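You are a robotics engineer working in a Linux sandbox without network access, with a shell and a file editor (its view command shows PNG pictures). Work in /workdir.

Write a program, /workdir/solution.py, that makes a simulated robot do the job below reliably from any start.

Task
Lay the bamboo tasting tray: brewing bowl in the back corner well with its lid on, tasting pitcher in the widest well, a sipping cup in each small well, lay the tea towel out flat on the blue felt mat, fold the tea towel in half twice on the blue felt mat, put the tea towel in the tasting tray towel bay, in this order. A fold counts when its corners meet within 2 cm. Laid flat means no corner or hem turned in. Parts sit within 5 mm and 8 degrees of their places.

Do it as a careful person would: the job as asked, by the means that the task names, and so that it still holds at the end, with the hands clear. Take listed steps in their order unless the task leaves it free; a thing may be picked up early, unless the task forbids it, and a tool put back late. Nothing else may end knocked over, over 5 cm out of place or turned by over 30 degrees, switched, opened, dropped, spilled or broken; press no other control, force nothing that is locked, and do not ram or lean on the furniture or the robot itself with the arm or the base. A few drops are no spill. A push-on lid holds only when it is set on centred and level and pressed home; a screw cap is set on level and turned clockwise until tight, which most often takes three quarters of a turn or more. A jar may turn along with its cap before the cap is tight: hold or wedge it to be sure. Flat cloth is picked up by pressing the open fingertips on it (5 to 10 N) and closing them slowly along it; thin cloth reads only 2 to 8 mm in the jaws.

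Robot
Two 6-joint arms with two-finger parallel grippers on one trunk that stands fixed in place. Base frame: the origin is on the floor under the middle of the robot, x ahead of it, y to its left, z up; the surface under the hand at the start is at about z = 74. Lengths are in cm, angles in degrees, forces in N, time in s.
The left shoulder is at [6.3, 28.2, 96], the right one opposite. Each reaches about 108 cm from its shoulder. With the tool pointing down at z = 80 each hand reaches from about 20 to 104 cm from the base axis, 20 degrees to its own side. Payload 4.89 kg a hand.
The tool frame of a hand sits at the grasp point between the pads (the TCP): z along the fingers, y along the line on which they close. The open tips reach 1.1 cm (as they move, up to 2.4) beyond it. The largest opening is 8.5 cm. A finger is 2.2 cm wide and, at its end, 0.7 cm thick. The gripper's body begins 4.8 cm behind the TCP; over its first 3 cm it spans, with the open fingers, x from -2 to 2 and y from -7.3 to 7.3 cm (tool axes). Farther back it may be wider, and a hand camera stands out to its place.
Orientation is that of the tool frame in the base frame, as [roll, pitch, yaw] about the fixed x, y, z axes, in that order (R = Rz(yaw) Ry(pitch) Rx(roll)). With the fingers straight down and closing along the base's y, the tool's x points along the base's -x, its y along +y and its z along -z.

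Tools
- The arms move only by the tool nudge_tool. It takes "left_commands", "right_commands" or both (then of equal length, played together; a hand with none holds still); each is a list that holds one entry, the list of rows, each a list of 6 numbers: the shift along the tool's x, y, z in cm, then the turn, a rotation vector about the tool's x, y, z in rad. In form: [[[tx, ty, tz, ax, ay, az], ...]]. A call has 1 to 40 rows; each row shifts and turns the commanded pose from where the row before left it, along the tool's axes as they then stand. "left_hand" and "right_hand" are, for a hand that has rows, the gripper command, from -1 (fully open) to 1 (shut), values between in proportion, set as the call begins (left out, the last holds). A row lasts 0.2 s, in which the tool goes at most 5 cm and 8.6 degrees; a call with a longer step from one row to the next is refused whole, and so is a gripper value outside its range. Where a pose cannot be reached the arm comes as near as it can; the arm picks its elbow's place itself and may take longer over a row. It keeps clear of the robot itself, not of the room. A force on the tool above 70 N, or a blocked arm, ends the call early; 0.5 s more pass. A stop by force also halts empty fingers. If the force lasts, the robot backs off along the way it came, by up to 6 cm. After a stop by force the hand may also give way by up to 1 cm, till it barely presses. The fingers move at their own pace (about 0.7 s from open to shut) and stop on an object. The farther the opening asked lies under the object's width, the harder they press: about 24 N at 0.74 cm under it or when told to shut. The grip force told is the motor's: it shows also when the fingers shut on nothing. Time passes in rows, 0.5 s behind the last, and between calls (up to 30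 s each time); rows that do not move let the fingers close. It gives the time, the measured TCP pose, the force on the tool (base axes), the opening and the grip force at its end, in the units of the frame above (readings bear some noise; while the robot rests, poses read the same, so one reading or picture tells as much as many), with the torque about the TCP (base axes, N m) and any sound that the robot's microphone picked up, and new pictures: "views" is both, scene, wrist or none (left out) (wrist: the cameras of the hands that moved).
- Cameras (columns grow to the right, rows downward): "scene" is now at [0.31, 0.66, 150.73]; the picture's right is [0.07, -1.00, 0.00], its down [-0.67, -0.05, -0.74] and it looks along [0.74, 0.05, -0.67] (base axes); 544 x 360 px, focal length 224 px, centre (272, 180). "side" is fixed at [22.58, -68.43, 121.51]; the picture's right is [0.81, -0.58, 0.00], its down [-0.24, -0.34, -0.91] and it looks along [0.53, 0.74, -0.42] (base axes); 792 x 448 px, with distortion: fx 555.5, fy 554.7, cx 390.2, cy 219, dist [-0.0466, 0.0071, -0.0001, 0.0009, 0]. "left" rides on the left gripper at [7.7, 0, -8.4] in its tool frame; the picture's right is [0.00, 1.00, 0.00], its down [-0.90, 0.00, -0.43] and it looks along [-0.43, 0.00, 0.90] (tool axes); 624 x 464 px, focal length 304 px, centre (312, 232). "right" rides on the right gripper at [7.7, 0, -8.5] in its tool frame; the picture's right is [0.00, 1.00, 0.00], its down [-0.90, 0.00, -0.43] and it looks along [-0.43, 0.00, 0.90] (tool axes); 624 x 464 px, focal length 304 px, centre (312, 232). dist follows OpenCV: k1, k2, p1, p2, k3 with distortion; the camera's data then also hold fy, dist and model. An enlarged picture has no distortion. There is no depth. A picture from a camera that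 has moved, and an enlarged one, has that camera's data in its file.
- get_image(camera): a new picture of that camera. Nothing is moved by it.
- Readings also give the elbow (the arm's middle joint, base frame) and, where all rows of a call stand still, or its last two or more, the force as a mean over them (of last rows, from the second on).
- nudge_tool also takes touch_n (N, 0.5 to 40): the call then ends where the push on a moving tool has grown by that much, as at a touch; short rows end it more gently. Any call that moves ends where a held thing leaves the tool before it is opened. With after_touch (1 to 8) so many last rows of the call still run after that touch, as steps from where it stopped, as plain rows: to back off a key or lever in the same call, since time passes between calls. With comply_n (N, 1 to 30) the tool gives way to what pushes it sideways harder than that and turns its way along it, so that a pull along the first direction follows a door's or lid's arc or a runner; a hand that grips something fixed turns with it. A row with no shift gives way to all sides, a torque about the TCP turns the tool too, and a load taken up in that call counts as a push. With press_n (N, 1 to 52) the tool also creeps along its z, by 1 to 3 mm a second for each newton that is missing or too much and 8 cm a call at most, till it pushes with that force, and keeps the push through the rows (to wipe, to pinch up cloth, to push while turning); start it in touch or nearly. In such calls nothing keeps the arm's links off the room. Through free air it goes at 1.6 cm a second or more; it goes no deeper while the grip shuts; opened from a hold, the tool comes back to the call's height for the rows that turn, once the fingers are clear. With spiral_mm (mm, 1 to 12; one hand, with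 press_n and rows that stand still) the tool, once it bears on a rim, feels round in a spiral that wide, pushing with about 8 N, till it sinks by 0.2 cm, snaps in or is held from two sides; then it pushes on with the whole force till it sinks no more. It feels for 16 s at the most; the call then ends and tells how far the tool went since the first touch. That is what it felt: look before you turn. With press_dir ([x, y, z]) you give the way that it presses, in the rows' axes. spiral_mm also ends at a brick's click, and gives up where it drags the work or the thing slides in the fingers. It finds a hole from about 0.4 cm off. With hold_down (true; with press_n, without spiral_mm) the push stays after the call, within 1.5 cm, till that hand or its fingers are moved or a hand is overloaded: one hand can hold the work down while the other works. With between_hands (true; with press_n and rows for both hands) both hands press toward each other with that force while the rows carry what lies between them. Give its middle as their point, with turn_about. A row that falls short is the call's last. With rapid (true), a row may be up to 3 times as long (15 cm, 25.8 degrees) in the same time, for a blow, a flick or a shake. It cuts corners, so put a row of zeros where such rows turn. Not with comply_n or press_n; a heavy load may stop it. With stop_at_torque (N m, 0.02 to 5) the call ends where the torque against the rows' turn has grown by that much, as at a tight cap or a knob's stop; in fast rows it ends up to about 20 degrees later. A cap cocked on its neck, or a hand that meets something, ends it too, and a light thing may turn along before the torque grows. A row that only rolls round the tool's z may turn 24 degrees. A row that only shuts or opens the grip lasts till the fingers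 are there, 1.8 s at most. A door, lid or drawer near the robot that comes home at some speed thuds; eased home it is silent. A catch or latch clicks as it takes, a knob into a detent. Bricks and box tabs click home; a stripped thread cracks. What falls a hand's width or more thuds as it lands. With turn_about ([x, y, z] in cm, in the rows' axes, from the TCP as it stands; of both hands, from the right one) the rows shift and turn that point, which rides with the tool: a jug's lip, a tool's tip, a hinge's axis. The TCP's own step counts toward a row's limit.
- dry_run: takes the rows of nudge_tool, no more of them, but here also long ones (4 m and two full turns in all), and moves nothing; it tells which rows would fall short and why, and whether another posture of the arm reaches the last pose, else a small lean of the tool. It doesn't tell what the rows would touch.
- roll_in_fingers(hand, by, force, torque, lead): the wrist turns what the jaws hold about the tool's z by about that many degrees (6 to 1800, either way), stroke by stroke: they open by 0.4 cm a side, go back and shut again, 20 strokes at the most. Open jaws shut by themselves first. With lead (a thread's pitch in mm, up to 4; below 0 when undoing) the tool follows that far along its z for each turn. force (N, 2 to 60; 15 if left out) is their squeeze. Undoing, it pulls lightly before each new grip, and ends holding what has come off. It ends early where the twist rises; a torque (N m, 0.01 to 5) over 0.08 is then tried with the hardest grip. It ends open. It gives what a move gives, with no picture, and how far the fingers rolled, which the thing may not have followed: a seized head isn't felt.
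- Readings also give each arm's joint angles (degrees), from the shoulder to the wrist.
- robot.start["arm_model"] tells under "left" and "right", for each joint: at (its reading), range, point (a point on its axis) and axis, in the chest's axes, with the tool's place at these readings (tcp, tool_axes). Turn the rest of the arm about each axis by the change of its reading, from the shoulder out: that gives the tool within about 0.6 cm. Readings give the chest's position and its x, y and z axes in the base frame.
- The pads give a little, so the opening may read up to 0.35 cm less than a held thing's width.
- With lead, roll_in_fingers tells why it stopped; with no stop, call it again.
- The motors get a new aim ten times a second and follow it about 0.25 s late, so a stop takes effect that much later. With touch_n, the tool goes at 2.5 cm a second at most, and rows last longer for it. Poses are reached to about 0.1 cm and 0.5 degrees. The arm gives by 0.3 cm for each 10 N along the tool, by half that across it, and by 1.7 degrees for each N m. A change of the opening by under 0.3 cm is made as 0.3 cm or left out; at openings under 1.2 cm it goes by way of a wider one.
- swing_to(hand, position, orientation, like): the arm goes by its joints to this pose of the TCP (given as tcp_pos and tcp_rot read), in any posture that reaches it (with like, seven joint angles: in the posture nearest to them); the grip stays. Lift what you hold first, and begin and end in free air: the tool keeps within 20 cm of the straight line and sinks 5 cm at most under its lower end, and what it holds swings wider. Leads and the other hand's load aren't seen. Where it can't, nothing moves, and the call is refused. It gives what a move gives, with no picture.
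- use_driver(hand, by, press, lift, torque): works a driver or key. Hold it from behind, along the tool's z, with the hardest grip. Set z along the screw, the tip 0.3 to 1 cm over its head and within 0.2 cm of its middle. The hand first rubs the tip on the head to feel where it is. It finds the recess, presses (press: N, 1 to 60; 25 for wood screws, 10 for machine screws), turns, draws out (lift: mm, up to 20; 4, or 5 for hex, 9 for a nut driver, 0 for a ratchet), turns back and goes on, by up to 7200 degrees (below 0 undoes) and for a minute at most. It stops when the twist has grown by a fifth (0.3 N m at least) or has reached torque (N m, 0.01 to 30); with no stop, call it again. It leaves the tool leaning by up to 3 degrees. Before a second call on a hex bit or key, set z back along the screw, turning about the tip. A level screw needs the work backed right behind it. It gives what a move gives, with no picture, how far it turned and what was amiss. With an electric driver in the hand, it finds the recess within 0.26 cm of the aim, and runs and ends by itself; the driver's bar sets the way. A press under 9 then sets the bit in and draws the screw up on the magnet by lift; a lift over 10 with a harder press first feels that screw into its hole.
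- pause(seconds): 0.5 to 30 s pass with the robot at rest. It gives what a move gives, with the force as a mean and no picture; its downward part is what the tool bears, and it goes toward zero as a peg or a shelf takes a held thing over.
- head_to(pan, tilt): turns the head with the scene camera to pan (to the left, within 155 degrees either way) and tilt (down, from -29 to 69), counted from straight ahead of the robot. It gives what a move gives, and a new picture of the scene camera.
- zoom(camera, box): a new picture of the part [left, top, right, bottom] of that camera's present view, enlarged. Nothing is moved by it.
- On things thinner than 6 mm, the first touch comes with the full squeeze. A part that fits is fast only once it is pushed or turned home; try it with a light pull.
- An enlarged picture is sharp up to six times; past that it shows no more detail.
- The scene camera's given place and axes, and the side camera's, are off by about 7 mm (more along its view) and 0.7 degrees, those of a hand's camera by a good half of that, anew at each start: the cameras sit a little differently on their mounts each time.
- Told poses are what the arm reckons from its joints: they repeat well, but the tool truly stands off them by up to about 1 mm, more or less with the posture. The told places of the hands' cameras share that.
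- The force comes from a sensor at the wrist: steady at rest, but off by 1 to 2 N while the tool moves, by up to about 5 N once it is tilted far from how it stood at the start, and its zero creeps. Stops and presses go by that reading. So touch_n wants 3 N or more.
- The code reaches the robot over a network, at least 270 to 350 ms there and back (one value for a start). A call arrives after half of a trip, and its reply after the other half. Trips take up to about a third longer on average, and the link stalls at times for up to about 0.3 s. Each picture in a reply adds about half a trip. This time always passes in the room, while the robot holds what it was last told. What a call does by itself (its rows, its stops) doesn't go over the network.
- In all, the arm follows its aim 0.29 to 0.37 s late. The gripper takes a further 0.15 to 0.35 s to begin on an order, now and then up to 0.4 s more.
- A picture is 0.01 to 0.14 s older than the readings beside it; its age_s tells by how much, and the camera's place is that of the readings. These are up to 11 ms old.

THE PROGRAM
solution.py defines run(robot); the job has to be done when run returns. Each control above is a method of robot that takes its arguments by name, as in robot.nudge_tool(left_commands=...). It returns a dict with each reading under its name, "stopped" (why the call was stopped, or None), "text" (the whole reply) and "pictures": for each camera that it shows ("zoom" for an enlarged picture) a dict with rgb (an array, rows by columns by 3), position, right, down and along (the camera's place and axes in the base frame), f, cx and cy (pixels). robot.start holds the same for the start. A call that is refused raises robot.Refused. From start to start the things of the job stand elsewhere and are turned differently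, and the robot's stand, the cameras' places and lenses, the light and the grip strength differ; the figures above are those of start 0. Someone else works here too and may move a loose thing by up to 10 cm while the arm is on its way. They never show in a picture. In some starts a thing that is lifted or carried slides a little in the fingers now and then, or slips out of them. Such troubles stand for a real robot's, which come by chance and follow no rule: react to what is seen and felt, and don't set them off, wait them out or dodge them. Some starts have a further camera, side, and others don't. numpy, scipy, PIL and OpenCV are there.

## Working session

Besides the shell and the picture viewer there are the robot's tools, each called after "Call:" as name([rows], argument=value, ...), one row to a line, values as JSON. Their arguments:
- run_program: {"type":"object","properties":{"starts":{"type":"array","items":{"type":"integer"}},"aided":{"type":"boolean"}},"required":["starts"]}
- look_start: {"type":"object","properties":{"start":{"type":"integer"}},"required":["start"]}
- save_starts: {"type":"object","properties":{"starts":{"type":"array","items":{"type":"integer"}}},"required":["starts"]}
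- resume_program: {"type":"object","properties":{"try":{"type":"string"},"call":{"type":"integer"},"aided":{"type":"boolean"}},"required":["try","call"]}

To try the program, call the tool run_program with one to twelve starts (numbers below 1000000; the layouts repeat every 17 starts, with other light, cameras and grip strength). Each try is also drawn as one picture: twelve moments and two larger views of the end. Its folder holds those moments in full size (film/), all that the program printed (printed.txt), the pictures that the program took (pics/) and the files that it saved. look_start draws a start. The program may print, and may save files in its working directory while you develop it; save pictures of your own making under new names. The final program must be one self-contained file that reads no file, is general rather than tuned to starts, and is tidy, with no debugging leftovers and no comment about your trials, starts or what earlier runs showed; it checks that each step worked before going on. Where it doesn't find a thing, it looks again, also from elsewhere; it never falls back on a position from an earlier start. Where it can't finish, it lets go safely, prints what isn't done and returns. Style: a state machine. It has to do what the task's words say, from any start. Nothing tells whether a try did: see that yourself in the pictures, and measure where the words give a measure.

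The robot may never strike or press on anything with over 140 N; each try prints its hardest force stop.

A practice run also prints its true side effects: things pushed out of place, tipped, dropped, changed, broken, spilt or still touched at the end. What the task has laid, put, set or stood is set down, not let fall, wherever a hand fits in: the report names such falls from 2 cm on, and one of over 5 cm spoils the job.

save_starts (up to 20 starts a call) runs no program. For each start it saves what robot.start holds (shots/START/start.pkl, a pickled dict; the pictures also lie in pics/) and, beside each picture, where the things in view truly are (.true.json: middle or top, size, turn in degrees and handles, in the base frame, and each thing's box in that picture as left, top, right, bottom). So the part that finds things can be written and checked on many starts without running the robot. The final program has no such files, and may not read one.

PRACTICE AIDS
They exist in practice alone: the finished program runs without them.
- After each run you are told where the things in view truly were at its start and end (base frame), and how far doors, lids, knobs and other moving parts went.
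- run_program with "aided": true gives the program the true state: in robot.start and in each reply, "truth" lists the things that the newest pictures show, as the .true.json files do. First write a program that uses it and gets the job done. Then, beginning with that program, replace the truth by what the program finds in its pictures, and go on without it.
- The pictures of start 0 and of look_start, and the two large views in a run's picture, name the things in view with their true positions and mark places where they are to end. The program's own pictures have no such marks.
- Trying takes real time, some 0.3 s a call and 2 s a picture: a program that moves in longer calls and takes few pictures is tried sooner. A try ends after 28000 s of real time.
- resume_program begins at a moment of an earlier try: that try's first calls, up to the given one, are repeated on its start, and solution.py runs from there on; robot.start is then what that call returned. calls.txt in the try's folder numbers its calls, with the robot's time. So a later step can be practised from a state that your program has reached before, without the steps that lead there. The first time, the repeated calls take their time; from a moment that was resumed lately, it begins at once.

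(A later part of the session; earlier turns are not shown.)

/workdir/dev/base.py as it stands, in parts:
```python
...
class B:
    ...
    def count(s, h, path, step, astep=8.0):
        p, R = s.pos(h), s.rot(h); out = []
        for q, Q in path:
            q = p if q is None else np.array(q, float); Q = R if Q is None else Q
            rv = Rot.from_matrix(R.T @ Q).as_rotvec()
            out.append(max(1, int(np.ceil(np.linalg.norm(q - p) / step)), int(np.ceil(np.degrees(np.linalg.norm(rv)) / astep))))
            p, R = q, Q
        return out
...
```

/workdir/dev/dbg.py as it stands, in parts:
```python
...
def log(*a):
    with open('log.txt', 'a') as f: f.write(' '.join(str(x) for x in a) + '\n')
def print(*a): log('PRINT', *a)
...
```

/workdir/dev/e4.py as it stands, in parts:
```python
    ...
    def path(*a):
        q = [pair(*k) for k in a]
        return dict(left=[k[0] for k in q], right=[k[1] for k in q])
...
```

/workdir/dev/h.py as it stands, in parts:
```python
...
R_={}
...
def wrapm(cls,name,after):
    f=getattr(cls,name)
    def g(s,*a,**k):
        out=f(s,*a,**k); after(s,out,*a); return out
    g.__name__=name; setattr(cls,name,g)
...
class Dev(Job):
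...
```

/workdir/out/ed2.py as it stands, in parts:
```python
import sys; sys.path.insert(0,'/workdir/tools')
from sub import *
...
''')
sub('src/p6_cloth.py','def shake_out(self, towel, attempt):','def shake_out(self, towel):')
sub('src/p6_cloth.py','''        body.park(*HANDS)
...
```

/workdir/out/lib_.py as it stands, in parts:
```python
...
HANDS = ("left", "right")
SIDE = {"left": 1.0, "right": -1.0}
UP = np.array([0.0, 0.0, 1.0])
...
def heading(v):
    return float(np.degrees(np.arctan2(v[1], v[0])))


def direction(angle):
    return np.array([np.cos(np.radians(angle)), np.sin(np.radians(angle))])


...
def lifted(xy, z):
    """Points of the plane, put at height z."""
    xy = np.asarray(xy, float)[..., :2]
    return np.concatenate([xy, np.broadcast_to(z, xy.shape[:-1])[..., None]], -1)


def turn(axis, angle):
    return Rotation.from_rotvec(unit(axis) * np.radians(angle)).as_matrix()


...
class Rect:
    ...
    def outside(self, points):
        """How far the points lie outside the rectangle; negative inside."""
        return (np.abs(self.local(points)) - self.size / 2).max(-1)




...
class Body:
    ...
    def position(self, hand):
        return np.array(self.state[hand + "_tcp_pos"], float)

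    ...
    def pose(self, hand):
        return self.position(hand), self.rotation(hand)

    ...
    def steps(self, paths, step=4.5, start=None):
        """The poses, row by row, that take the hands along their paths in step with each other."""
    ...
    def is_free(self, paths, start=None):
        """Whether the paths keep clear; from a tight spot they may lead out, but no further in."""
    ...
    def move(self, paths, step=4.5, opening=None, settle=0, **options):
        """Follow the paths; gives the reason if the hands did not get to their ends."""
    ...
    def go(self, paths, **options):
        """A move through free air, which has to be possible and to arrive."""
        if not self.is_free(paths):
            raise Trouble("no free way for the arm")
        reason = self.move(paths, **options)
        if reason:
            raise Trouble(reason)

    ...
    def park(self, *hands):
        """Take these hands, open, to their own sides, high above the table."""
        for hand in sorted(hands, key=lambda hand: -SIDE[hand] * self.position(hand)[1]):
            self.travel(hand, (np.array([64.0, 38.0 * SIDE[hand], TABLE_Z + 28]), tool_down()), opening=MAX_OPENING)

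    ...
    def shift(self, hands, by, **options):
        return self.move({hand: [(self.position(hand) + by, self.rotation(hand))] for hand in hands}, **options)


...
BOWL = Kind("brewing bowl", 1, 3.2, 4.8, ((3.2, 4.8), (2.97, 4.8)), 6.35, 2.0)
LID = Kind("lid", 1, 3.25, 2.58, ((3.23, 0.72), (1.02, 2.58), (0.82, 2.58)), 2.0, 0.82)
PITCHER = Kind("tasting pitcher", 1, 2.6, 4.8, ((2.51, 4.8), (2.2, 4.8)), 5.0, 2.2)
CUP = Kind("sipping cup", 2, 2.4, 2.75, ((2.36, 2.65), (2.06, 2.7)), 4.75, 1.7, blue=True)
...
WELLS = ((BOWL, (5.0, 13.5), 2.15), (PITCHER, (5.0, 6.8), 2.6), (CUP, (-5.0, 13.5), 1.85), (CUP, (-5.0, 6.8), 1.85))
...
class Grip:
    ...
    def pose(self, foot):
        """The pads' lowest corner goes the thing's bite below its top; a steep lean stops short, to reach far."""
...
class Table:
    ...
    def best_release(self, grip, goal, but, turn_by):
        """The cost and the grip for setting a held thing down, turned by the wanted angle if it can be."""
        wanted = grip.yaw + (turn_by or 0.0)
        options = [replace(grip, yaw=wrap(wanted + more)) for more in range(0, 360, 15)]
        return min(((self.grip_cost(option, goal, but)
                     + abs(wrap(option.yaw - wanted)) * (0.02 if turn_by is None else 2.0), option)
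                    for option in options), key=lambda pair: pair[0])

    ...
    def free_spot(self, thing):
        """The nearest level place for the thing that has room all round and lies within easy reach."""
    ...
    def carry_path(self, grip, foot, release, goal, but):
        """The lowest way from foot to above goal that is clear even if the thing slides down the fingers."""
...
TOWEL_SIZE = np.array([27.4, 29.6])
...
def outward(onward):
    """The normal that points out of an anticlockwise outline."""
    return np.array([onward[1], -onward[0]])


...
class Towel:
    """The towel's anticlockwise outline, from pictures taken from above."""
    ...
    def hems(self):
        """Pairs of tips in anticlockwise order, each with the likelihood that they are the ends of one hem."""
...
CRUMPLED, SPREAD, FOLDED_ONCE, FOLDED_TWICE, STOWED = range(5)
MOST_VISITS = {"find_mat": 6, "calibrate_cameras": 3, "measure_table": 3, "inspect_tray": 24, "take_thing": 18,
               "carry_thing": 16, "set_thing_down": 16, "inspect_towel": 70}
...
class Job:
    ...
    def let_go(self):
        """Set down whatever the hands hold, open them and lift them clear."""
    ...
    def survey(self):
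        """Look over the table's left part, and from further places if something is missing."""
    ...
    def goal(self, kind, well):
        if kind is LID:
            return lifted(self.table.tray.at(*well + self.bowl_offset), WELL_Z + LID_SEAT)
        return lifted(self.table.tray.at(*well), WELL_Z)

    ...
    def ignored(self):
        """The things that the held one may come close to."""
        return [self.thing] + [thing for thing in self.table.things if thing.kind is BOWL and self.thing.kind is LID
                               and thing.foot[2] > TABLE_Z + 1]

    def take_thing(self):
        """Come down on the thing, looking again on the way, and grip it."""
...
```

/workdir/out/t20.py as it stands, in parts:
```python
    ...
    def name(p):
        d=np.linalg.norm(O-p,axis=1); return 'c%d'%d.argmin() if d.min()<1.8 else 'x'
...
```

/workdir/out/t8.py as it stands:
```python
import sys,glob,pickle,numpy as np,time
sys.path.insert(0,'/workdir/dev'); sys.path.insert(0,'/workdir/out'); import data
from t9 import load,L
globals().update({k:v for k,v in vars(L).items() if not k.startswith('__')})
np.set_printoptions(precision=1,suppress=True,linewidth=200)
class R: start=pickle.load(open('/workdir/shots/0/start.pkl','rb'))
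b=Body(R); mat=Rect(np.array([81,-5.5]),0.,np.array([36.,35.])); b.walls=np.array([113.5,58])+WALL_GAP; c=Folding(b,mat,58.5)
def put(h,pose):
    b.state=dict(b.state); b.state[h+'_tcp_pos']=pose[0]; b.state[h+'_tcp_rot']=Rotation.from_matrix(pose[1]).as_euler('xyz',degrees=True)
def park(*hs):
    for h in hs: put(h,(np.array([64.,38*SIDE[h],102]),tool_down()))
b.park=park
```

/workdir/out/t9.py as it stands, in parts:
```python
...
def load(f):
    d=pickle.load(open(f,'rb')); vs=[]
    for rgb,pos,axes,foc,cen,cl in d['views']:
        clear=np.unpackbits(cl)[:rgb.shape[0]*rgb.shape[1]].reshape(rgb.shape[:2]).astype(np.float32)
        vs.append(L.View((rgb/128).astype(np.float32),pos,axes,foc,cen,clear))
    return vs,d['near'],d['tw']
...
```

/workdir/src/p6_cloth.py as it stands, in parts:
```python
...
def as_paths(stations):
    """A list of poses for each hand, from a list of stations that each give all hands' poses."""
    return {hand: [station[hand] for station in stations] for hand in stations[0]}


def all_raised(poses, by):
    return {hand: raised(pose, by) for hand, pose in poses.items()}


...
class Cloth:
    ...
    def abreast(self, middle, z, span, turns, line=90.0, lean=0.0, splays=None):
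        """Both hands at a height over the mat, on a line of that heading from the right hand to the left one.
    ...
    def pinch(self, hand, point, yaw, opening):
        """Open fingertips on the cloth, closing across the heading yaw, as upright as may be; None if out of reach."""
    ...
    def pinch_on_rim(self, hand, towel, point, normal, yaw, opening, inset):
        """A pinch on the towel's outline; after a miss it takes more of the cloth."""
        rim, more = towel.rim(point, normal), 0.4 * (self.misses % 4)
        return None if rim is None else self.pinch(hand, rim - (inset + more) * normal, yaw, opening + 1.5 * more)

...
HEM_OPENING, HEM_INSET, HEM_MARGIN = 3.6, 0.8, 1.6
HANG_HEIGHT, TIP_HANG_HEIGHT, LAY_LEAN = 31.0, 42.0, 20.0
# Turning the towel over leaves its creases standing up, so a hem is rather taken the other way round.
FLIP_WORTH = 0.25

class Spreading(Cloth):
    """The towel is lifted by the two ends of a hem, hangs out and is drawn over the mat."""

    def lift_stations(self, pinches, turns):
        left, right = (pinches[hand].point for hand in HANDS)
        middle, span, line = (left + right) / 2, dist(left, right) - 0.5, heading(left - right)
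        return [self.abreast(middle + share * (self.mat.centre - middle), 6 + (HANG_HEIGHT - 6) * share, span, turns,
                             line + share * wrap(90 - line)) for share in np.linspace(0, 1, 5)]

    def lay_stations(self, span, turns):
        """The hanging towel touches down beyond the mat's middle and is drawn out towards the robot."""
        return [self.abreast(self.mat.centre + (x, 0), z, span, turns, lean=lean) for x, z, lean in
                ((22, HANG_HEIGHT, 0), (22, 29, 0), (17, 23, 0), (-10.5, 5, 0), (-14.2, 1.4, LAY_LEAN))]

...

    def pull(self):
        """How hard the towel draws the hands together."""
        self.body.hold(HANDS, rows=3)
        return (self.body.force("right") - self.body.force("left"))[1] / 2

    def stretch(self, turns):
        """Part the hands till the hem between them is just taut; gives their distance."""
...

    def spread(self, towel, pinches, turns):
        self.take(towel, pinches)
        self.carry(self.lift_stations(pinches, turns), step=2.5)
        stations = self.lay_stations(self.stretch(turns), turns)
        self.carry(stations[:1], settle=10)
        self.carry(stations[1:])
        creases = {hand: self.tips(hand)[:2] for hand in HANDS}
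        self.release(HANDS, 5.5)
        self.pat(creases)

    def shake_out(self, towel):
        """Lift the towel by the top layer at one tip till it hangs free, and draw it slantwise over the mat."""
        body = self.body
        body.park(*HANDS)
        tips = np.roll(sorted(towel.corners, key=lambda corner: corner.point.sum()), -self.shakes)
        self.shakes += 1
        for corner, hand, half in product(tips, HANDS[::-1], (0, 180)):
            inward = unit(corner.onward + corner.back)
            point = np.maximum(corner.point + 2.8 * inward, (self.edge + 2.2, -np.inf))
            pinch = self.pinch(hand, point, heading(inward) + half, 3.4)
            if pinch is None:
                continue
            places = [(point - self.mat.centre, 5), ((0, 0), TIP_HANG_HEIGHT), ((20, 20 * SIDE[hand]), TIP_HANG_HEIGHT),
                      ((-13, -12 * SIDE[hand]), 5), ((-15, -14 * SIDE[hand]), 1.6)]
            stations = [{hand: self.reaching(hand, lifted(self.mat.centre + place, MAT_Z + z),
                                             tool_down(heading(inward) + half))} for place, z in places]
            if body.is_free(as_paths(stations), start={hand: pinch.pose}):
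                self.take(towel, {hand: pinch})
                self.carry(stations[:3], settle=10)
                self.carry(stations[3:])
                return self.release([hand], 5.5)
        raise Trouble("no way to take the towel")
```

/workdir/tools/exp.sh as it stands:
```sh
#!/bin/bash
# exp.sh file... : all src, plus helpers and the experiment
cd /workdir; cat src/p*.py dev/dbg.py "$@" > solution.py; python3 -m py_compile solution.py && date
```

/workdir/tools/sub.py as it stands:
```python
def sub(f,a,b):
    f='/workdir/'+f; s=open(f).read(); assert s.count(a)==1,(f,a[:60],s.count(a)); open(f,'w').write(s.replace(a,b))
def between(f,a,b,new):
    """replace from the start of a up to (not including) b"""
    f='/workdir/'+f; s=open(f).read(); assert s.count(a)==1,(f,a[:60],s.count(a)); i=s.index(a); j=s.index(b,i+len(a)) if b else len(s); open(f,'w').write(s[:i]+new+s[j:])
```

```bash
cd /workdir && cat > out/ed.py <<'E'
import sys; sys.path.insert(0,'/workdir/tools')
from sub import *
f='src/p6_cloth.py'
between(f,'''# Turning the towel over leaves''','''

class Spreading''','''# A tip that scores less is rather a fold with the corner tucked under it; the wrist turns to swing that out.
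FREE_CORNER_SCORE, SWING = 0.5, 30.0
''')
between(f,'''    def lay_stations(self''','''    def pull(self)''','''    def lay_stations(self, span, turns, swung):
        """The hanging towel touches down beyond the mat's middle and is drawn out towards the robot."""
        return [*(self.abreast(self.mat.centre + (x, 0), z, span, swung)
                  for x, z in ((22, HANG_HEIGHT), (22, 29), (17, 23), (-10.5, 5))),
                self.abreast(self.mat.centre + (-14.2, 0), 1.4, span, turns, lean=LAY_LEAN)]

    def plan_lift(self, towel):
        """The best hem to lift the towel by, as each hand's pinch and its turns against the hem; None if none does.

        Turning the towel over leaves its creases standing up, which matters the more, the flatter it lies.
        """
        most, best = 0.0, None
        flip_worth = 0.25 if towel.area > 0.8 * TOWEL_SIZE.prod() else 0.6
        for merit, first, second in towel.hems():
            ends = [(first.point + HEM_MARGIN * first.onward, outward(first.onward), heading(first.onward)),
                    (second.point + HEM_MARGIN * second.back, -outward(second.back), heading(second.back))]
            tucked = {"left": first.score < min(second.score, FREE_CORNER_SCORE),
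                      "right": second.score < min(first.score, FREE_CORNER_SCORE)}
            for flipped, halves in product((False, True), product((0, 180), repeat=2)):
                worth = merit * (flip_worth if flipped else 1.0) * 0.97 ** (sum(halves) / 180)
                if worth <= most:
                    continue
                pinches = {hand: self.pinch_on_rim(hand, towel, point, normal, yaw + half, HEM_OPENING, HEM_INSET)
                           for hand, (point, normal, yaw), half in zip(HANDS, ends[::-1] if flipped else ends, halves)}
                if None in pinches.values():
                    continue
                turns = {"left": 180 + halves[0], "right": halves[1]}
                swung = {hand: turns[hand] - SIDE[hand] * SWING * (tucked[hand] and not flipped) for hand in HANDS}
                poses = {hand: pinch.pose for hand, pinch in pinches.items()}
                stations = [poses, *self.lift_stations(pinches, turns), *self.lay_stations(26.0, turns, swung)]
                if self.body.is_free(as_paths(stations), start=all_raised(poses, 5)):
                    most, best = worth, (pinches, turns, swung)
        return best

''')
sub(f,'def spread(self, towel, pinches, turns):','def spread(self, towel, pinches, turns, swung):')
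sub(f,'self.lay_stations(self.stretch(turns), turns)','self.lay_stations(self.stretch(turns), turns, swung)')
sub(f,'''corner.point + 2.8 * inward, (self.edge + 2.2, -np.inf))''','''corner.point + 3.2 * inward, (self.edge + 2.6, -np.inf))''')
sub(f,'''heading(inward) + half, 3.4)''','''heading(inward) + half, 4.2 + 0.6 * (self.misses % 4))''')
E
python3 out/ed.py; cat > out/t21.py <<'E'
from t8 import *
import glob
for d in sorted(glob.glob('/workdir/runs/037_start*'))[:12]:
    vs,near,tw=load(sorted(glob.glob(d+'/d_*.pkl'))[0]); t=Towel(vs,near); p=c.plan_lift(t)
    print([q.point for q in p[0].values()],p[1],p[2],[b.is_free(as_paths(c.lay_stations(s,p[1],p[2])),start=c.lay_stations(s,p[1],p[1])[0]) for s in (17,18.5,20,22)])
E
cd out; python3 t21.py; cat ../src/p3_tray.py ../src/p4_serve.py
```

```text
[array([ 67.7, -23.8]), array([ 72.5, -41.1])] {'left': 180, 'right': 0} {'left': np.float64(180.0), 'right': 30.0} [True, True, True, True]
[array([ 67.5, -23.8]), array([ 72.5, -41.1])] {'left': 180, 'right': 0} {'left': np.float64(180.0), 'right': 30.0} [True, True, True, True]
[array([ 67.5, -23.8]), array([ 72.6, -41.1])] {'left': 180, 'right': 0} {'left': np.float64(180.0), 'right': 30.0} [True, True, True, True]
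[array([ 67.5, -23.9]), array([ 72.6, -41. ])] {'left': 180, 'right': 0} {'left': np.float64(180.0), 'right': 30.0} [True, True, True, True]
[array([ 67.7, -23.7]), array([ 72.4, -41. ])] {'left': 180, 'right': 0} {'left': np.float64(180.0), 'right': 30.0} [True, True, True, True]
[array([ 67.6, -23.8]), array([ 72.3, -41. ])] {'left': 180, 'right': 0} {'left': np.float64(180.0), 'right': 30.0} [True, True, True, True]
[array([ 67.6, -23.7]), array([ 72.5, -41.1])] {'left': 180, 'right': 0} {'left': np.float64(180.0), 'right': 30.0} [True, True, True, True]
[array([ 67.6, -23.9]), array([ 72.7, -41.1])] {'left': 180, 'right': 0} {'left': np.float64(180.0), 'right': 30.0} [True, True, True, True]
[array([ 67.7, -23.9]), array([ 72.4, -40.9])] {'left': 180, 'right': 0} {'left': np.float64(180.0), 'right': 30.0} [True, True, True, True]
[array([ 67.5, -23.9]), array([ 72.4, -41. ])] {'left': 180, 'right': 0} {'left': np.float64(180.0), 'right': 30.0} [True, True, True, True]
[array([ 67.6, -23.8]), array([ 72.5, -41.1])] {'left': 180, 'right': 0} {'left': np.float64(180.0), 'right': 30.0} [True, True, True, True]
[array([ 67.7, -23.8]), array([ 72.7, -41.1])] {'left': 180, 'right': 0} {'left': np.float64(180.0), 'right': 30.0} [True, True, True, True]
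# ---------------------------------------------------------------- the tray and the tea things

@dataclass(frozen=True)
class Kind:
    """A round tea thing: its circular edges as (radius, height), and where the pads take it."""
    name: str
    count: int
    radius: float
    height: float
    edges: tuple
    grip_width: float
    bite: float
    blue: bool = False


BOWL = Kind("brewing bowl", 1, 3.2, 4.8, ((3.2, 4.8), (2.97, 4.8)), 6.35, 2.0)
LID = Kind("lid", 1, 3.25, 2.58, ((3.23, 0.72), (1.02, 2.58), (0.82, 2.58)), 2.0, 0.82)
PITCHER = Kind("tasting pitcher", 1, 2.6, 4.8, ((2.51, 4.8), (2.2, 4.8)), 5.0, 2.2)
CUP = Kind("sipping cup", 2, 2.4, 2.75, ((2.36, 2.65), (2.06, 2.7)), 4.75, 1.7, blue=True)
KINDS = (BOWL, LID, PITCHER, CUP)

TRAY_SIZE = np.array([21.6, 35.6])
TRAY_WALL = 0.6
RIM_Z, DECK_Z, WELL_Z, BAY_Z = TABLE_Z + 2.2, TABLE_Z + 1.8, TABLE_Z + 1.3, TABLE_Z + 0.6
DECK_EDGE = 3.5
LID_SEAT = 4.2
LEAST_SCORE = 0.29
LEAST_SAMENESS = 0.4
HOVER = 10.0
# The wells in the tray's axes, in the order in which they are filled, with their radii.
WELLS = ((BOWL, (5.0, 13.5), 2.15), (PITCHER, (5.0, 6.8), 2.6), (CUP, (-5.0, 13.5), 1.85), (CUP, (-5.0, 6.8), 1.85))


@dataclass
class Thing:
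    kind: Kind
    foot: np.ndarray
    score: float = 1.0

    @property
    def top(self):
        return self.foot[2] + self.kind.height

    @property
    def rim(self):
        return lifted(self.foot[:2] + self.kind.radius * direction(np.arange(0, 360, 15)).T, self.top)

    def clearance(self, points):
        return float(np.maximum(np.linalg.norm(points[:, :2] - self.foot[:2], axis=1) - self.kind.radius,
                                points[:, 2] - self.top).min())


class Patch:
    """A horizontal grid onto which pictures are laid; its first index runs along x."""

    def __init__(self, centre, half, step):
        self.step = step
        count = 2 * np.round(np.broadcast_to(half, 2) / step).astype(int) + 1
        self.low = np.asarray(centre, float)[:2] - step * (count // 2)
        self.points = self.place(np.moveaxis(np.indices(count), 0, -1))
        self.known_edges = {}

    def place(self, index):
        return self.low + self.step * np.asarray(index, float)

    def seen(self, view, image, z):
        return view.sample(image, lifted(self.points, z))

    def edges(self, views, z):
        """Edges at height z, summed over the views: their doubled angles as complex numbers, and the views' count."""
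        if z in self.known_edges:
            return self.known_edges[z]
        field, count = 0, 0
        for view in views:
            image = cv2.GaussianBlur(self.seen(view, view.rgb, z), (0, 0), 0.06 / self.step)
            slope = (cv2.Sobel(image, -1, 0, 1) + 1j * cv2.Sobel(image, -1, 1, 0)) / (8 * self.step)
            strongest = cv2.dilate((np.abs(slope) ** 2).mean(-1), np.ones((2 * round(0.12 / self.step) + 1,) * 2))
            faint = 0.25 * (image.mean(-1) + 0.1)
            clear = cv2.erode(self.seen(view, view.clear, z), np.ones((7, 7)))
            field = field + clear * (slope ** 2).mean(-1) / (strongest + faint ** 2)
            count = count + clear
        self.known_edges[z] = field, count
        return field, count

    def ring_fit(self, edges, radius):
        """For every centre, how well the edges follow a circle of that radius, from -1 to 1."""
        offset = Patch((0, 0), radius + 2 * self.step, self.step).points @ (1, 1j)
        ring = np.maximum(1 - np.abs(np.abs(offset) - radius) / self.step, 0)
        ring /= ring.sum()
        spokes = ring * np.exp(2j * np.angle(offset))
        field, count = edges
        fit = correlate(field.real, spokes.real) + correlate(field.imag, spokes.imag)
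        return fit / np.maximum(correlate(count, ring), 0.7)

    def peak(self, field):
        """The place of a field's highest value, between the grid's points."""
        index = np.array(np.unravel_index(np.argmax(field), field.shape))
        around = np.pad(field, 1, mode="edge")[index[0]:index[0] + 3, index[1]:index[1] + 3]
        lines = np.array([around[:, 1], around[1]])
        return self.place(index + (lines[:, 2] - lines[:, 0]) / (2 * lines @ (-1, 2, -1) + 1e-6))


def correlate(field, kernel):
    return cv2.filter2D(field.astype(np.float32), -1, kernel, borderType=cv2.BORDER_CONSTANT)


def likeness(patch, views, kind, foot_z):
    """For every place of the patch, how much the pictures look like that thing standing there."""
    weights = np.sqrt([radius for radius, _ in kind.edges])
    fit = np.average([patch.ring_fit(patch.edges(views, foot_z + height), radius)
                      for radius, height in kind.edges], 0, weights)
    radius, height = kind.edges[0]
    right, count = 0, 0
    for view in views:
        colour = view.coloured(BLUE) if kind.blue else (view.hsv[..., 1] < 0.22).astype(np.float32)
        right = right + patch.seen(view, colour * view.clear, foot_z + height)
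        count = count + patch.seen(view, view.clear, foot_z + height)
    disc = (np.linalg.norm(Patch((0, 0), radius, patch.step).points, axis=-1) < radius).astype(np.float32)
    return fit * np.clip(correlate(right, disc) / (0.6 * correlate(count, disc) + 1), 0, 1)


def locate(views, kind, foot, reach):
    """The best match for a thing of this kind within reach of a place."""
    patch = Patch(foot, reach + kind.radius + 0.5, 0.06)
    field = likeness(patch, views, kind, foot[2]) * (np.abs(patch.points - foot[:2]).max(-1) <= reach)
    return Thing(kind, lifted(patch.peak(field), foot[2]), float(field.max()))


def find_things(views, area, tray, mat):
    """The tea things that stand upright in an area, on the table, the mat or the tray."""
    table = Patch(area.centre, area.size / 2, 0.12)
    deck, bay = (Patch(tray.at(0, middle), 13.0, 0.12) for middle in (10.5, -6.8))
    floors = [(table, TABLE_Z, tray.outside(table.points) > 1, KINDS),
              (deck, WELL_Z, tray.outside(deck.points) < 0, KINDS),
              (deck, WELL_Z + LID_SEAT, tray.outside(deck.points) < 0, [LID]),
              (bay, BAY_Z, bay_of(tray).outside(bay.points) < 0, KINDS)]
    matches = []
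    for patch, z, where, kinds in floors:
        for kind in kinds:
            field = likeness(patch, views, kind, z) * where
            for xy in patch.place(np.argwhere((field > 0.2) & (field == ndimage.maximum_filter(field, 25)))):
                matches.append(locate(views, kind, lifted(xy, MAT_Z if mat.outside(xy) < 0 else z), 0.5))
    things = []
    for match in sorted(matches, key=lambda thing: -thing.score):
        if (match.score > LEAST_SCORE and sum(thing.kind is match.kind for thing in things) < match.kind.count
                and all(dist(thing.foot[:2], match.foot[:2]) > 4.2 or stacked(thing, match) for thing in things)):
            things.append(match)
    return things


def spout_heading(views, pitcher):
    """The heading in which the bright rim bulges outward."""
    angles = np.arange(0.0, 360.0, 2.0)
    points = lifted(pitcher.foot[:2] + np.multiply.outer([2.25, 2.62, 2.95], direction(angles).T), pitcher.top)
    bulge = sum((view.sample(view.rgb, points).mean(-1).T @ (-0.7, 1, -0.3)) * view.sample(view.clear, points).min(0)
                for view in views)
    return angles[np.argmax(ndimage.gaussian_filter1d(bulge, 3, mode="wrap"))]


def sameness(before, after, thing):
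    """How alike a held thing looks in two pictures of the hand's camera; it falls if the thing slides."""
    inside = before.clear - before.without(thing.rim).clear
    details = [np.tanh(cv2.Laplacian(cv2.GaussianBlur(np.log(view.rgb.mean(-1) + 0.05), (0, 0), 2.0), -1) / 0.005)
               for view in (before, after)]
    return np.corrcoef(*(detail[inside > 0] for detail in details))[0, 1]


def bay_of(tray):
    near = TRAY_WALL - TRAY_SIZE[1] / 2
    return Rect(tray.at(0, (near + DECK_EDGE) / 2), tray.yaw,
                np.array([TRAY_SIZE[0] - 2 * TRAY_WALL, DECK_EDGE - near]))


def tray_clearance(tray, points):
    beside = np.maximum(tray.outside(points), -bay_of(tray).outside(points))
    return float(np.maximum(beside, points[:, 2] - RIM_Z + 0.6).min())


def stacked(first, second):
    return {first.kind, second.kind} == {BOWL, LID} and abs(first.foot[2] - second.foot[2]) > LID_SEAT - 1


def tray_edges():
    """Points on the tray's edges in its own axes, with the edges' normals, by height."""
    def outline(half):
        along = np.linspace(-0.95, 0.95, 24)
        return [(point * half, normal) for side in (-1, 1) for t in along
                for point, normal in ((np.array([side, t]), 0.0), (np.array([t, side]), 90.0))]

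    deck = [(np.add(centre, radius * direction(angle)), angle)
            for _, centre, radius in WELLS for angle in range(0, 360, 15)]
    deck += [(np.array([x, DECK_EDGE]), 90.0) for x in np.linspace(-9, 9, 24)]
    return {RIM_Z: outline(TRAY_SIZE / 2) + outline(TRAY_SIZE / 2 - TRAY_WALL), DECK_Z: deck}


def rough_place(views, colour, z, area, narrowest):
    """The rectangle round the largest stretch of a colour in an area, leaving out narrow parts."""
    patch = Patch(area.centre, area.size / 2, 0.4)
    votes = sum(patch.seen(view, view.coloured(colour) * view.clear, z) for view in views)
    count = sum(patch.seen(view, view.clear, z) for view in views)
    brush = np.ones((round(narrowest / patch.step),) * 2)
    mask = largest(ndimage.binary_opening(ndimage.binary_closing(votes > 0.5 * count + 0.01), brush))
    return Rect.around(patch.points[mask]) if mask.sum() * patch.step ** 2 > 150 else None


def fit_tray(views, guess, reach):
    """The tray's pose that suits the pictures' edges best near a guess, and how well it does."""
    patch = Patch(guess.centre, 21 + reach, 0.08)
    layers = [(patch.edges(views, z), np.array([point for point, _ in model]) @ (1, 1j),
               np.radians([normal for _, normal in model])) for z, model in tray_edges().items()]

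    def fit(poses):
        spin = np.exp(1j * np.radians(poses[:, 2:]))
        total = seen = 0
        for (field, count), points, normals in layers:
            at = points * spin + (poses[:, :2] @ (1, 1j))[:, None]
            index = np.round((np.dstack([at.real, at.imag]) - patch.low) / patch.step).astype(int)
            index = tuple(np.clip(index, 0, len(field) - 1).transpose(2, 0, 1))
            total = total + (field[index] * np.exp(-2j * normals) / spin ** 2).real.sum(1)
            seen = seen + count[index].sum(1)
        return total / np.maximum(seen, 40)

    best = np.r_[guess.centre, guess.yaw]
    for span, steps in ((reach, round(reach / 0.14)), (0.2, 5)):
        line = np.linspace(-span, span, 2 * steps + 1)
        poses = best + np.array(list(product(line, line, 3 * line)))
        scores = np.concatenate([fit(part) for part in np.array_split(poses, 1 + len(poses) // 2000)])
        best = poses[np.argmax(scores)]
    return Rect(best[:2], best[2], TRAY_SIZE), scores.max()


def find_tray(views, area, last_seen):
    """The tray, with the deck at the end that its second axis points to."""
    if last_seen is not None:
        tray, score = fit_tray(views, last_seen, 0.45)
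        if score > 1.3 * LEAST_SCORE:
            return tray
    rough = rough_place(views, BAMBOO, RIM_Z, area, 1.2)
    if rough is None:
        return None
    yaw = rough.yaw + (90 if rough.size[0] > rough.size[1] else 0)
    tray, score = max((fit_tray(views, Rect(rough.centre, yaw + flip, TRAY_SIZE), 1.4) for flip in (0, 180)),
                      key=lambda result: result[1])
    return tray if score > LEAST_SCORE else None


# ---------------------------------------------------------------- taking and setting down tea things

@dataclass
class Grip:
    """How the tool stands to a thing's foot: its yaw, and its lean about the closing line."""
    kind: Kind
    yaw: float
    lean: float

    @property
    def opening(self):
        return min(self.kind.grip_width + 1.8, MAX_OPENING)

    def pose(self, foot):
        """The pads' lowest corner goes the thing's bite below its top; a steep lean stops short, to reach far."""
        rotation = tool_down(self.yaw, self.lean)
        sine, cosine = np.sin(np.radians(self.lean)), np.cos(np.radians(self.lean))
        aside = 0.7 * sine
        depth = (self.kind.bite - (1.1 - abs(aside)) * abs(sine)) / cosine
        short = 0.09 * (self.kind.bite - 0.8) * max(abs(self.lean) - 30, 0) * unit(lifted(rotation[:, 2], 0.0))
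        top = foot + self.kind.height * UP - short
        return top + rotation @ (-aside, 0, depth - tip_reach(self.kind.grip_width)), rotation


def raised(pose, by):
    return pose[0] + by * UP, pose[1]


class Table:
    """What is known of the things on the table, and the planning of grips among them."""

    def __init__(self, body, mat):
        self.body, self.mat = body, mat
        self.tray = None
        self.things = []

    def clearance(self, points, but):
        return min([tray_clearance(self.tray, points), points[:, 2].min() - TABLE_Z + 0.5]
                   + [thing.clearance(points) for thing in self.things if not any(thing is other for other in but)])

    def grip_cost(self, grip, foot, but):
        """Infinite where the arm cannot come down on the place; else lower the more room it has."""
        pose = grip.pose(foot)
        arm_room = min(self.body.room({"left": raised(pose, by)}) for by in (0.0, HOVER))
        if arm_room < 0.8:
            return np.inf
        finger_room = min(self.clearance(gripper_points(*pose, opening), but)
                          for opening in (grip.opening, grip.kind.grip_width))
        if finger_room < 0.15:
            return np.inf
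        return 60 * max(1.0 - finger_room, 0) + 10 * max(2.5 - arm_room, 0) + 0.02 * abs(grip.yaw + 60)

    def best_release(self, grip, goal, but, turn_by):
        """The cost and the grip for setting a held thing down, turned by the wanted angle if it can be."""
        wanted = grip.yaw + (turn_by or 0.0)
        options = [replace(grip, yaw=wrap(wanted + more)) for more in range(0, 360, 15)]
        return min(((self.grip_cost(option, goal, but)
                     + abs(wrap(option.yaw - wanted)) * (0.02 if turn_by is None else 2.0), option)
                    for option in options), key=lambda pair: pair[0])

    def plan_grip(self, thing, goal, but, turn_by):
        """The grip that suits both the thing's place and its goal best, with as little lean as may be."""
        best, least = None, np.inf
        for lean in sorted(range(-45, 46, 5), key=abs):
            lean_cost = abs(lean) * (1.0 if thing.kind is LID else 0.4)
            if lean_cost > least:
                break
            grips = [Grip(thing.kind, yaw, lean) for yaw in range(-180, 180, 15 if lean < 45 else 5)]
            for cost, grip in sorted(((self.grip_cost(grip, thing.foot, [thing]) + lean_cost, grip)
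                                      for grip in grips), key=lambda pair: pair[0])[:1 if turn_by is None else 8]:
                if cost < least:
                    cost += self.best_release(grip, goal, but, turn_by)[0]
                    best, least = (grip, cost) if cost < least else (best, least)
        return best

    def free_spot(self, thing):
        """The nearest level place for the thing that has room all round and lies within easy reach."""
        spots = Patch(self.mat.centre + (0, 20), 26.0, 1.0).points.reshape(-1, 2)
        good = ((np.abs(self.mat.outside(spots)) > 4) & (self.tray.outside(spots) > 7)
                & (spots[:, 0] > self.mat.centre[0] - 10) & (spots[:, 1] < self.mat.centre[1] + 45)
                & (np.linalg.norm(spots - self.body.arm["left"].base[:2], axis=1) < 93))
        for other in self.things:
            good &= np.linalg.norm(spots - other.foot[:2], axis=1) > 9
        spot = min(spots[good], key=lambda spot: dist(spot, thing.foot[:2]))
        return lifted(spot, MAT_Z if self.mat.outside(spot) < 0 else TABLE_Z)

    def carry_path(self, grip, foot, release, goal, but):
        """The lowest way from foot to above goal that is clear even if the thing slides down the fingers."""
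        along = lifted(goal - foot, 0.0)
        share = max(0.5, 1 - 9 / max(np.linalg.norm(along), 1))
        yaws = [np.degrees(self.body.arm["left"].blendable(*end)[3]) for end in (grip.pose(foot), release.pose(goal))]
        between = replace(grip, yaw=np.interp(share, (0, 1), yaws))
        outline = lifted(grip.kind.radius * direction(np.arange(0, 360, 30)).T, 0.9 - grip.kind.bite)
        offset = grip.pose(np.zeros(3))
        lowest = max(RIM_Z + 0.2 + grip.kind.bite, foot[2] + 1.5)
        for low, detour in product(lowest + np.arange(10), (0, -7, 7, -14, 14)):
            via, high = foot + share * along + detour * np.cross(UP, unit(along)), max(low, goal[2] + 1.5)
            path = [grip.pose(lifted(foot, low)), *(between.pose(lifted(via, z)) for z in sorted({low, high})),
                    release.pose(lifted(goal, high))]
            poses = [step["left"] for step in self.body.steps({"left": path[1:]}, 1.5, {"left": path[0]})]
            points = np.vstack([np.vstack([gripper_points(position, rotation, grip.kind.grip_width),
                                           position - rotation @ offset[1].T @ offset[0] + outline])
                                for position, rotation in poses])
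            at_ends = [self.clearance(np.vstack([gripper_points(*pose, grip.kind.grip_width), place + outline]), but)
                       for pose, place in ((path[0], lifted(foot, low)), (path[-1], lifted(goal, high)))]
            if (self.clearance(points, but) > max(min(1.2, min(at_ends) - 0.1), 0.1)
                    and self.body.is_free({"left": path[1:]}, {"left": path[0]})):
                return path
        raise Trouble(f"no way to carry the {grip.kind.name}")
```

```bash
cd /workdir && grep -B7 -A9 "PRINT carry_thing" runs/037_start76/log.txt | sed 's/t=[0-9.]* [0-9]*s//' | cut -c1-200; grep -h "PRINT.*slid in\|PRINT.*no longer" runs/037_*/log.txt | sort | uniq -c; python3 - <<'E'
import json,glob
for t in json.load(open(sorted(glob.glob('/workdir/shots/0/pics/*left.true.json'))[0]))['things']: print({k:v for k,v in t.items() if k not in('box',)})
E
```

```text
  [96  n=1 ] l [91.72, 27.02, 78.68] F[-0.6, 0.4, 0.5] w=4.97 g=31.6 
  [97 pic left]
  [98  n=6 ] l [91.7, 27.04, 83.18] F[-0.5, 0.5, -0.6] w=4.97 g=32.0 
      MOVED tasting pitcher [91.7, 27.0, 80.9] -2.0 0
  [99 pic left]
  [100  n=9 ] l [85.19, 32.95, 83.3] F[-0.1, 0.0, 0.0] w=3.8 g=0.0 stopped in row 5 (left hand): the held thing left the tool; the commanded pose is now the 
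      MOVED tasting pitcher [88.8, 28.9, 76.4] -36.0 0
PRINT carry_thing: stopped in row 5 (left hand): the held thing left the tool; the commanded pose is now the measured one
  [101  n=2 ] l [85.19, 32.94, 89.03] F[-0.7, 0.8, -0.3] w=3.8 g=0.0 
  [102  n=1 ] l [85.19, 32.94, 89.02] F[-0.7, 0.6, -0.3] w=8.51 g=0.1 
  [103  n=1 ] r [63.99, -37.96, 101.99] F[0.0, -0.7, 0.8] w=8.51 g=0.2 
  [104  n=10 ] l [89.79, 35.43, 96.98] F[0.4, 0.1, -1.4] w=8.51 g=0.0 
  [105 pic left]
  [106  n=5 ] l [75.88, 35.47, 96.98] F[0.8, 0.0, -0.5] w=8.51 g=0.0 
  [107 pic left]
  [108  n=6 ] l [85.78, 18.31, 96.99] F[0.1, 0.8, -1.1] w=8.51 g=0.0 
  [109 pic left]
{'name': 'bamboo tasting tray', 'centre': [73.7, 30.3, 75.1], 'size': [35.6, 21.6, 2.2], 'yaw': -91.0, 'tilt': 0, 'foot_top_z': [74.0, 76.2]}
{'name': 'brewing bowl', 'centre': [91.9, 48.8, 76.4], 'size': [6.4, 6.2, 4.8], 'yaw': -7.0, 'tilt': 0, 'foot_top_z': [74.0, 78.8]}
{'name': 'tasting pitcher', 'centre': [90.9, 25.2, 76.4], 'size': [5.0, 5.0, 4.8], 'yaw': -3.0, 'tilt': 0, 'foot_top_z': [74.0, 78.8]}
{'name': 'sipping cup', 'centre': [91.5, 16.2, 75.4], 'size': [4.8, 4.8, 2.8], 'yaw': 2.0, 'tilt': 0, 'foot_top_z': [74.0, 76.8]}
{'name': 'sipping cup', 'centre': [104.1, 18.1, 75.4], 'size': [4.8, 4.8, 2.8], 'yaw': -13.0, 'tilt': 0, 'foot_top_z': [74.0, 76.8]}
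{'name': 'brewing bowl lid', 'centre': [96.8, 34.3, 75.3], 'size': [6.4, 6.4, 2.6], 'yaw': 4.0, 'tilt': 0, 'foot_top_z': [74.0, 76.6]}
{'name': 'tea towel', 'centre': [77.4, -31.9, 75.4], 'corners': [[79.9, -23.4, 74.9], [66.9, -22.2, 74.7], [73.8, -42.5, 74.9], [85.7, -37.3, 75.5]], 'top_z': 78.1, 'own_corners': [[80.0, -33.5, 74.1], [85.5, -37.3, 74.1], [72.6, -39.1, 74.1], [66.9, -22.2, 74.7]], 'lies_open': 0.37}
{'name': 'blue felt mat', 'top': [81.0, -5.5, 74.4], 'size': [35.0, 36.0], 'yaw': -90.0}
{'name': 'tasting tray towel bay', 'top': [73.6, 23.5, 74.6], 'size': [20.2, 19.8], 'yaw': -91.0}
{'name': 'bamboo size sign', 'centre': [74.0, -56.0, 80.9], 'size': [9.0, 3.0, 5.5], 'yaw': -85.0, 'tilt': 0, 'foot_top_z': [78.1, 83.7]}
```

```bash
cd /workdir && cat > dev/x.py <<'E'
SKIP_TRAY=True
def pack(v): return (cv2.imencode('.jpg',np.clip(v.rgb*128,0,255).astype(np.uint8),[1,97,cv2.IMWRITE_JPEG_SAMPLING_FACTOR,cv2.IMWRITE_JPEG_SAMPLING_FACTOR_444])[1],v.position,v.axes,v.focal,v.centre,np.packbits(v.clear>.5))
def things_now():
    R_['r'].head_to(pan=15,tilt=45)
    return [t for t in R_['r'].last['truth'] if any(k in t['name'] for k in('bowl','pitcher','cup'))]
def drops(j,v):
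    b=j.body; rng=np.random.default_rng(v+100); count=Counter(); tipped=0
    for k in range(10):
        b.park('right'); views=j.survey(); T=j.table
        if k:
            tr=things_now(); n=sum(t['tilt']>6 for t in tr); me=[t for t in tr if t['name']==dict(lid='brewing bowl lid').get(last.name,last.name)]
            log('DROP',last.name,'at',at,'kick',kick,[(t['centre'],t['tilt']) for t in me],'found',len(T.things))
            log('NOTE','%s:%s'%(last.name.split()[-1][:3],'/'.join(str(round(t['tilt'])) for t in me)))
            if n>tipped or len(T.things)<5-n:
                pickle.dump(dict(views=[pack(x) for x in views],truth=tr,tray=(T.tray.centre,T.tray.yaw),mat=(j.mat.centre,j.mat.yaw,j.mat.size),found=[(t.kind.name,t.foot,t.score) for t in T.things]),open('t_%03d.pkl'%R_['r'].n,'wb'))
            tipped=n
        if k==9 or not T.things: break
        W={PITCHER:1,BOWL:1.2,CUP:1.6,LID:2.5}
        j.thing=th=min(T.things,key=lambda t:(count[t.kind]+1)*W[t.kind]+rng.random()*.5); count[th.kind]+=1; last=th.kind
        well=WELLS[{BOWL:0,LID:0,PITCHER:1,CUP:2+k%2}[th.kind]][1]
        j.target=j.goal(th.kind,well) if T.tray.outside(th.foot)>0 else T.free_spot(th); j.turn_by=None
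        at,kick=None,0
        try:
            if j.take_thing()!=j.carry_thing: continue
            g=j.grip; foot=b.position('left')-g.pose(np.zeros(3))[0]
            rel=T.best_release(g,j.target,j.ignored(),None)[1]; path=T.carry_path(g,foot,rel,j.target,j.ignored())
            b.go({'left':path[:1]},step=1.2)
            P=[s['left'] for s in b.steps({'left':path[1:]},2.5)]; i=int(rng.integers(0,max(len(P)-2,1)))
            kick=int(rng.choice([0,10,20,30])); p,Rm=P[i]; K=turn(lifted(direction(rng.random()*360),0.),kick)
            Q=[(p+kick*.03*UP,K@Rm) for p,Rm in P[i:i+3]]
            if not b.is_free({'left':P[:i]+Q}): Q=P[i:i+3]; kick=0
            b.go({'left':P[:i]+Q[:1]},step=2.5); at=(b.position('left')-g.pose(np.zeros(3))[0]).round(1)
            b.move({'left':Q[1:] or Q},step=1.5,opening=min(th.kind.grip_width+.9,8.5),settle=2)
        except Trouble as e: log('NOTE','T:'+str(e)[:25])
        j.grip=None; b.shift(['left'],8*UP); j.let_go()
    j.grip=None
def variant(v,j):
    def it(s):
        if s.stage==STOWED: s.tray_laid=True; return None
        s.fallback=s.inspect_tray
        if s.visits['inspect_tray']==1: drops(s,v)
        s.tray_laid=True; return s.find_towel
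    it.__name__='inspect_tray'; Dev.inspect_tray=it
MOST_VISITS.update(spread_towel=5)
wrapm(Spreading,'shake_out',lambda s,o,t: log('NOTE','SHAKE'))
E
tools/exp.sh dev/h.py dev/x.py; python3 -c "
import cv2;print(cv2.IMWRITE_JPEG_SAMPLING_FACTOR_444)"
```

```text
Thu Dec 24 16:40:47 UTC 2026
1118481
```

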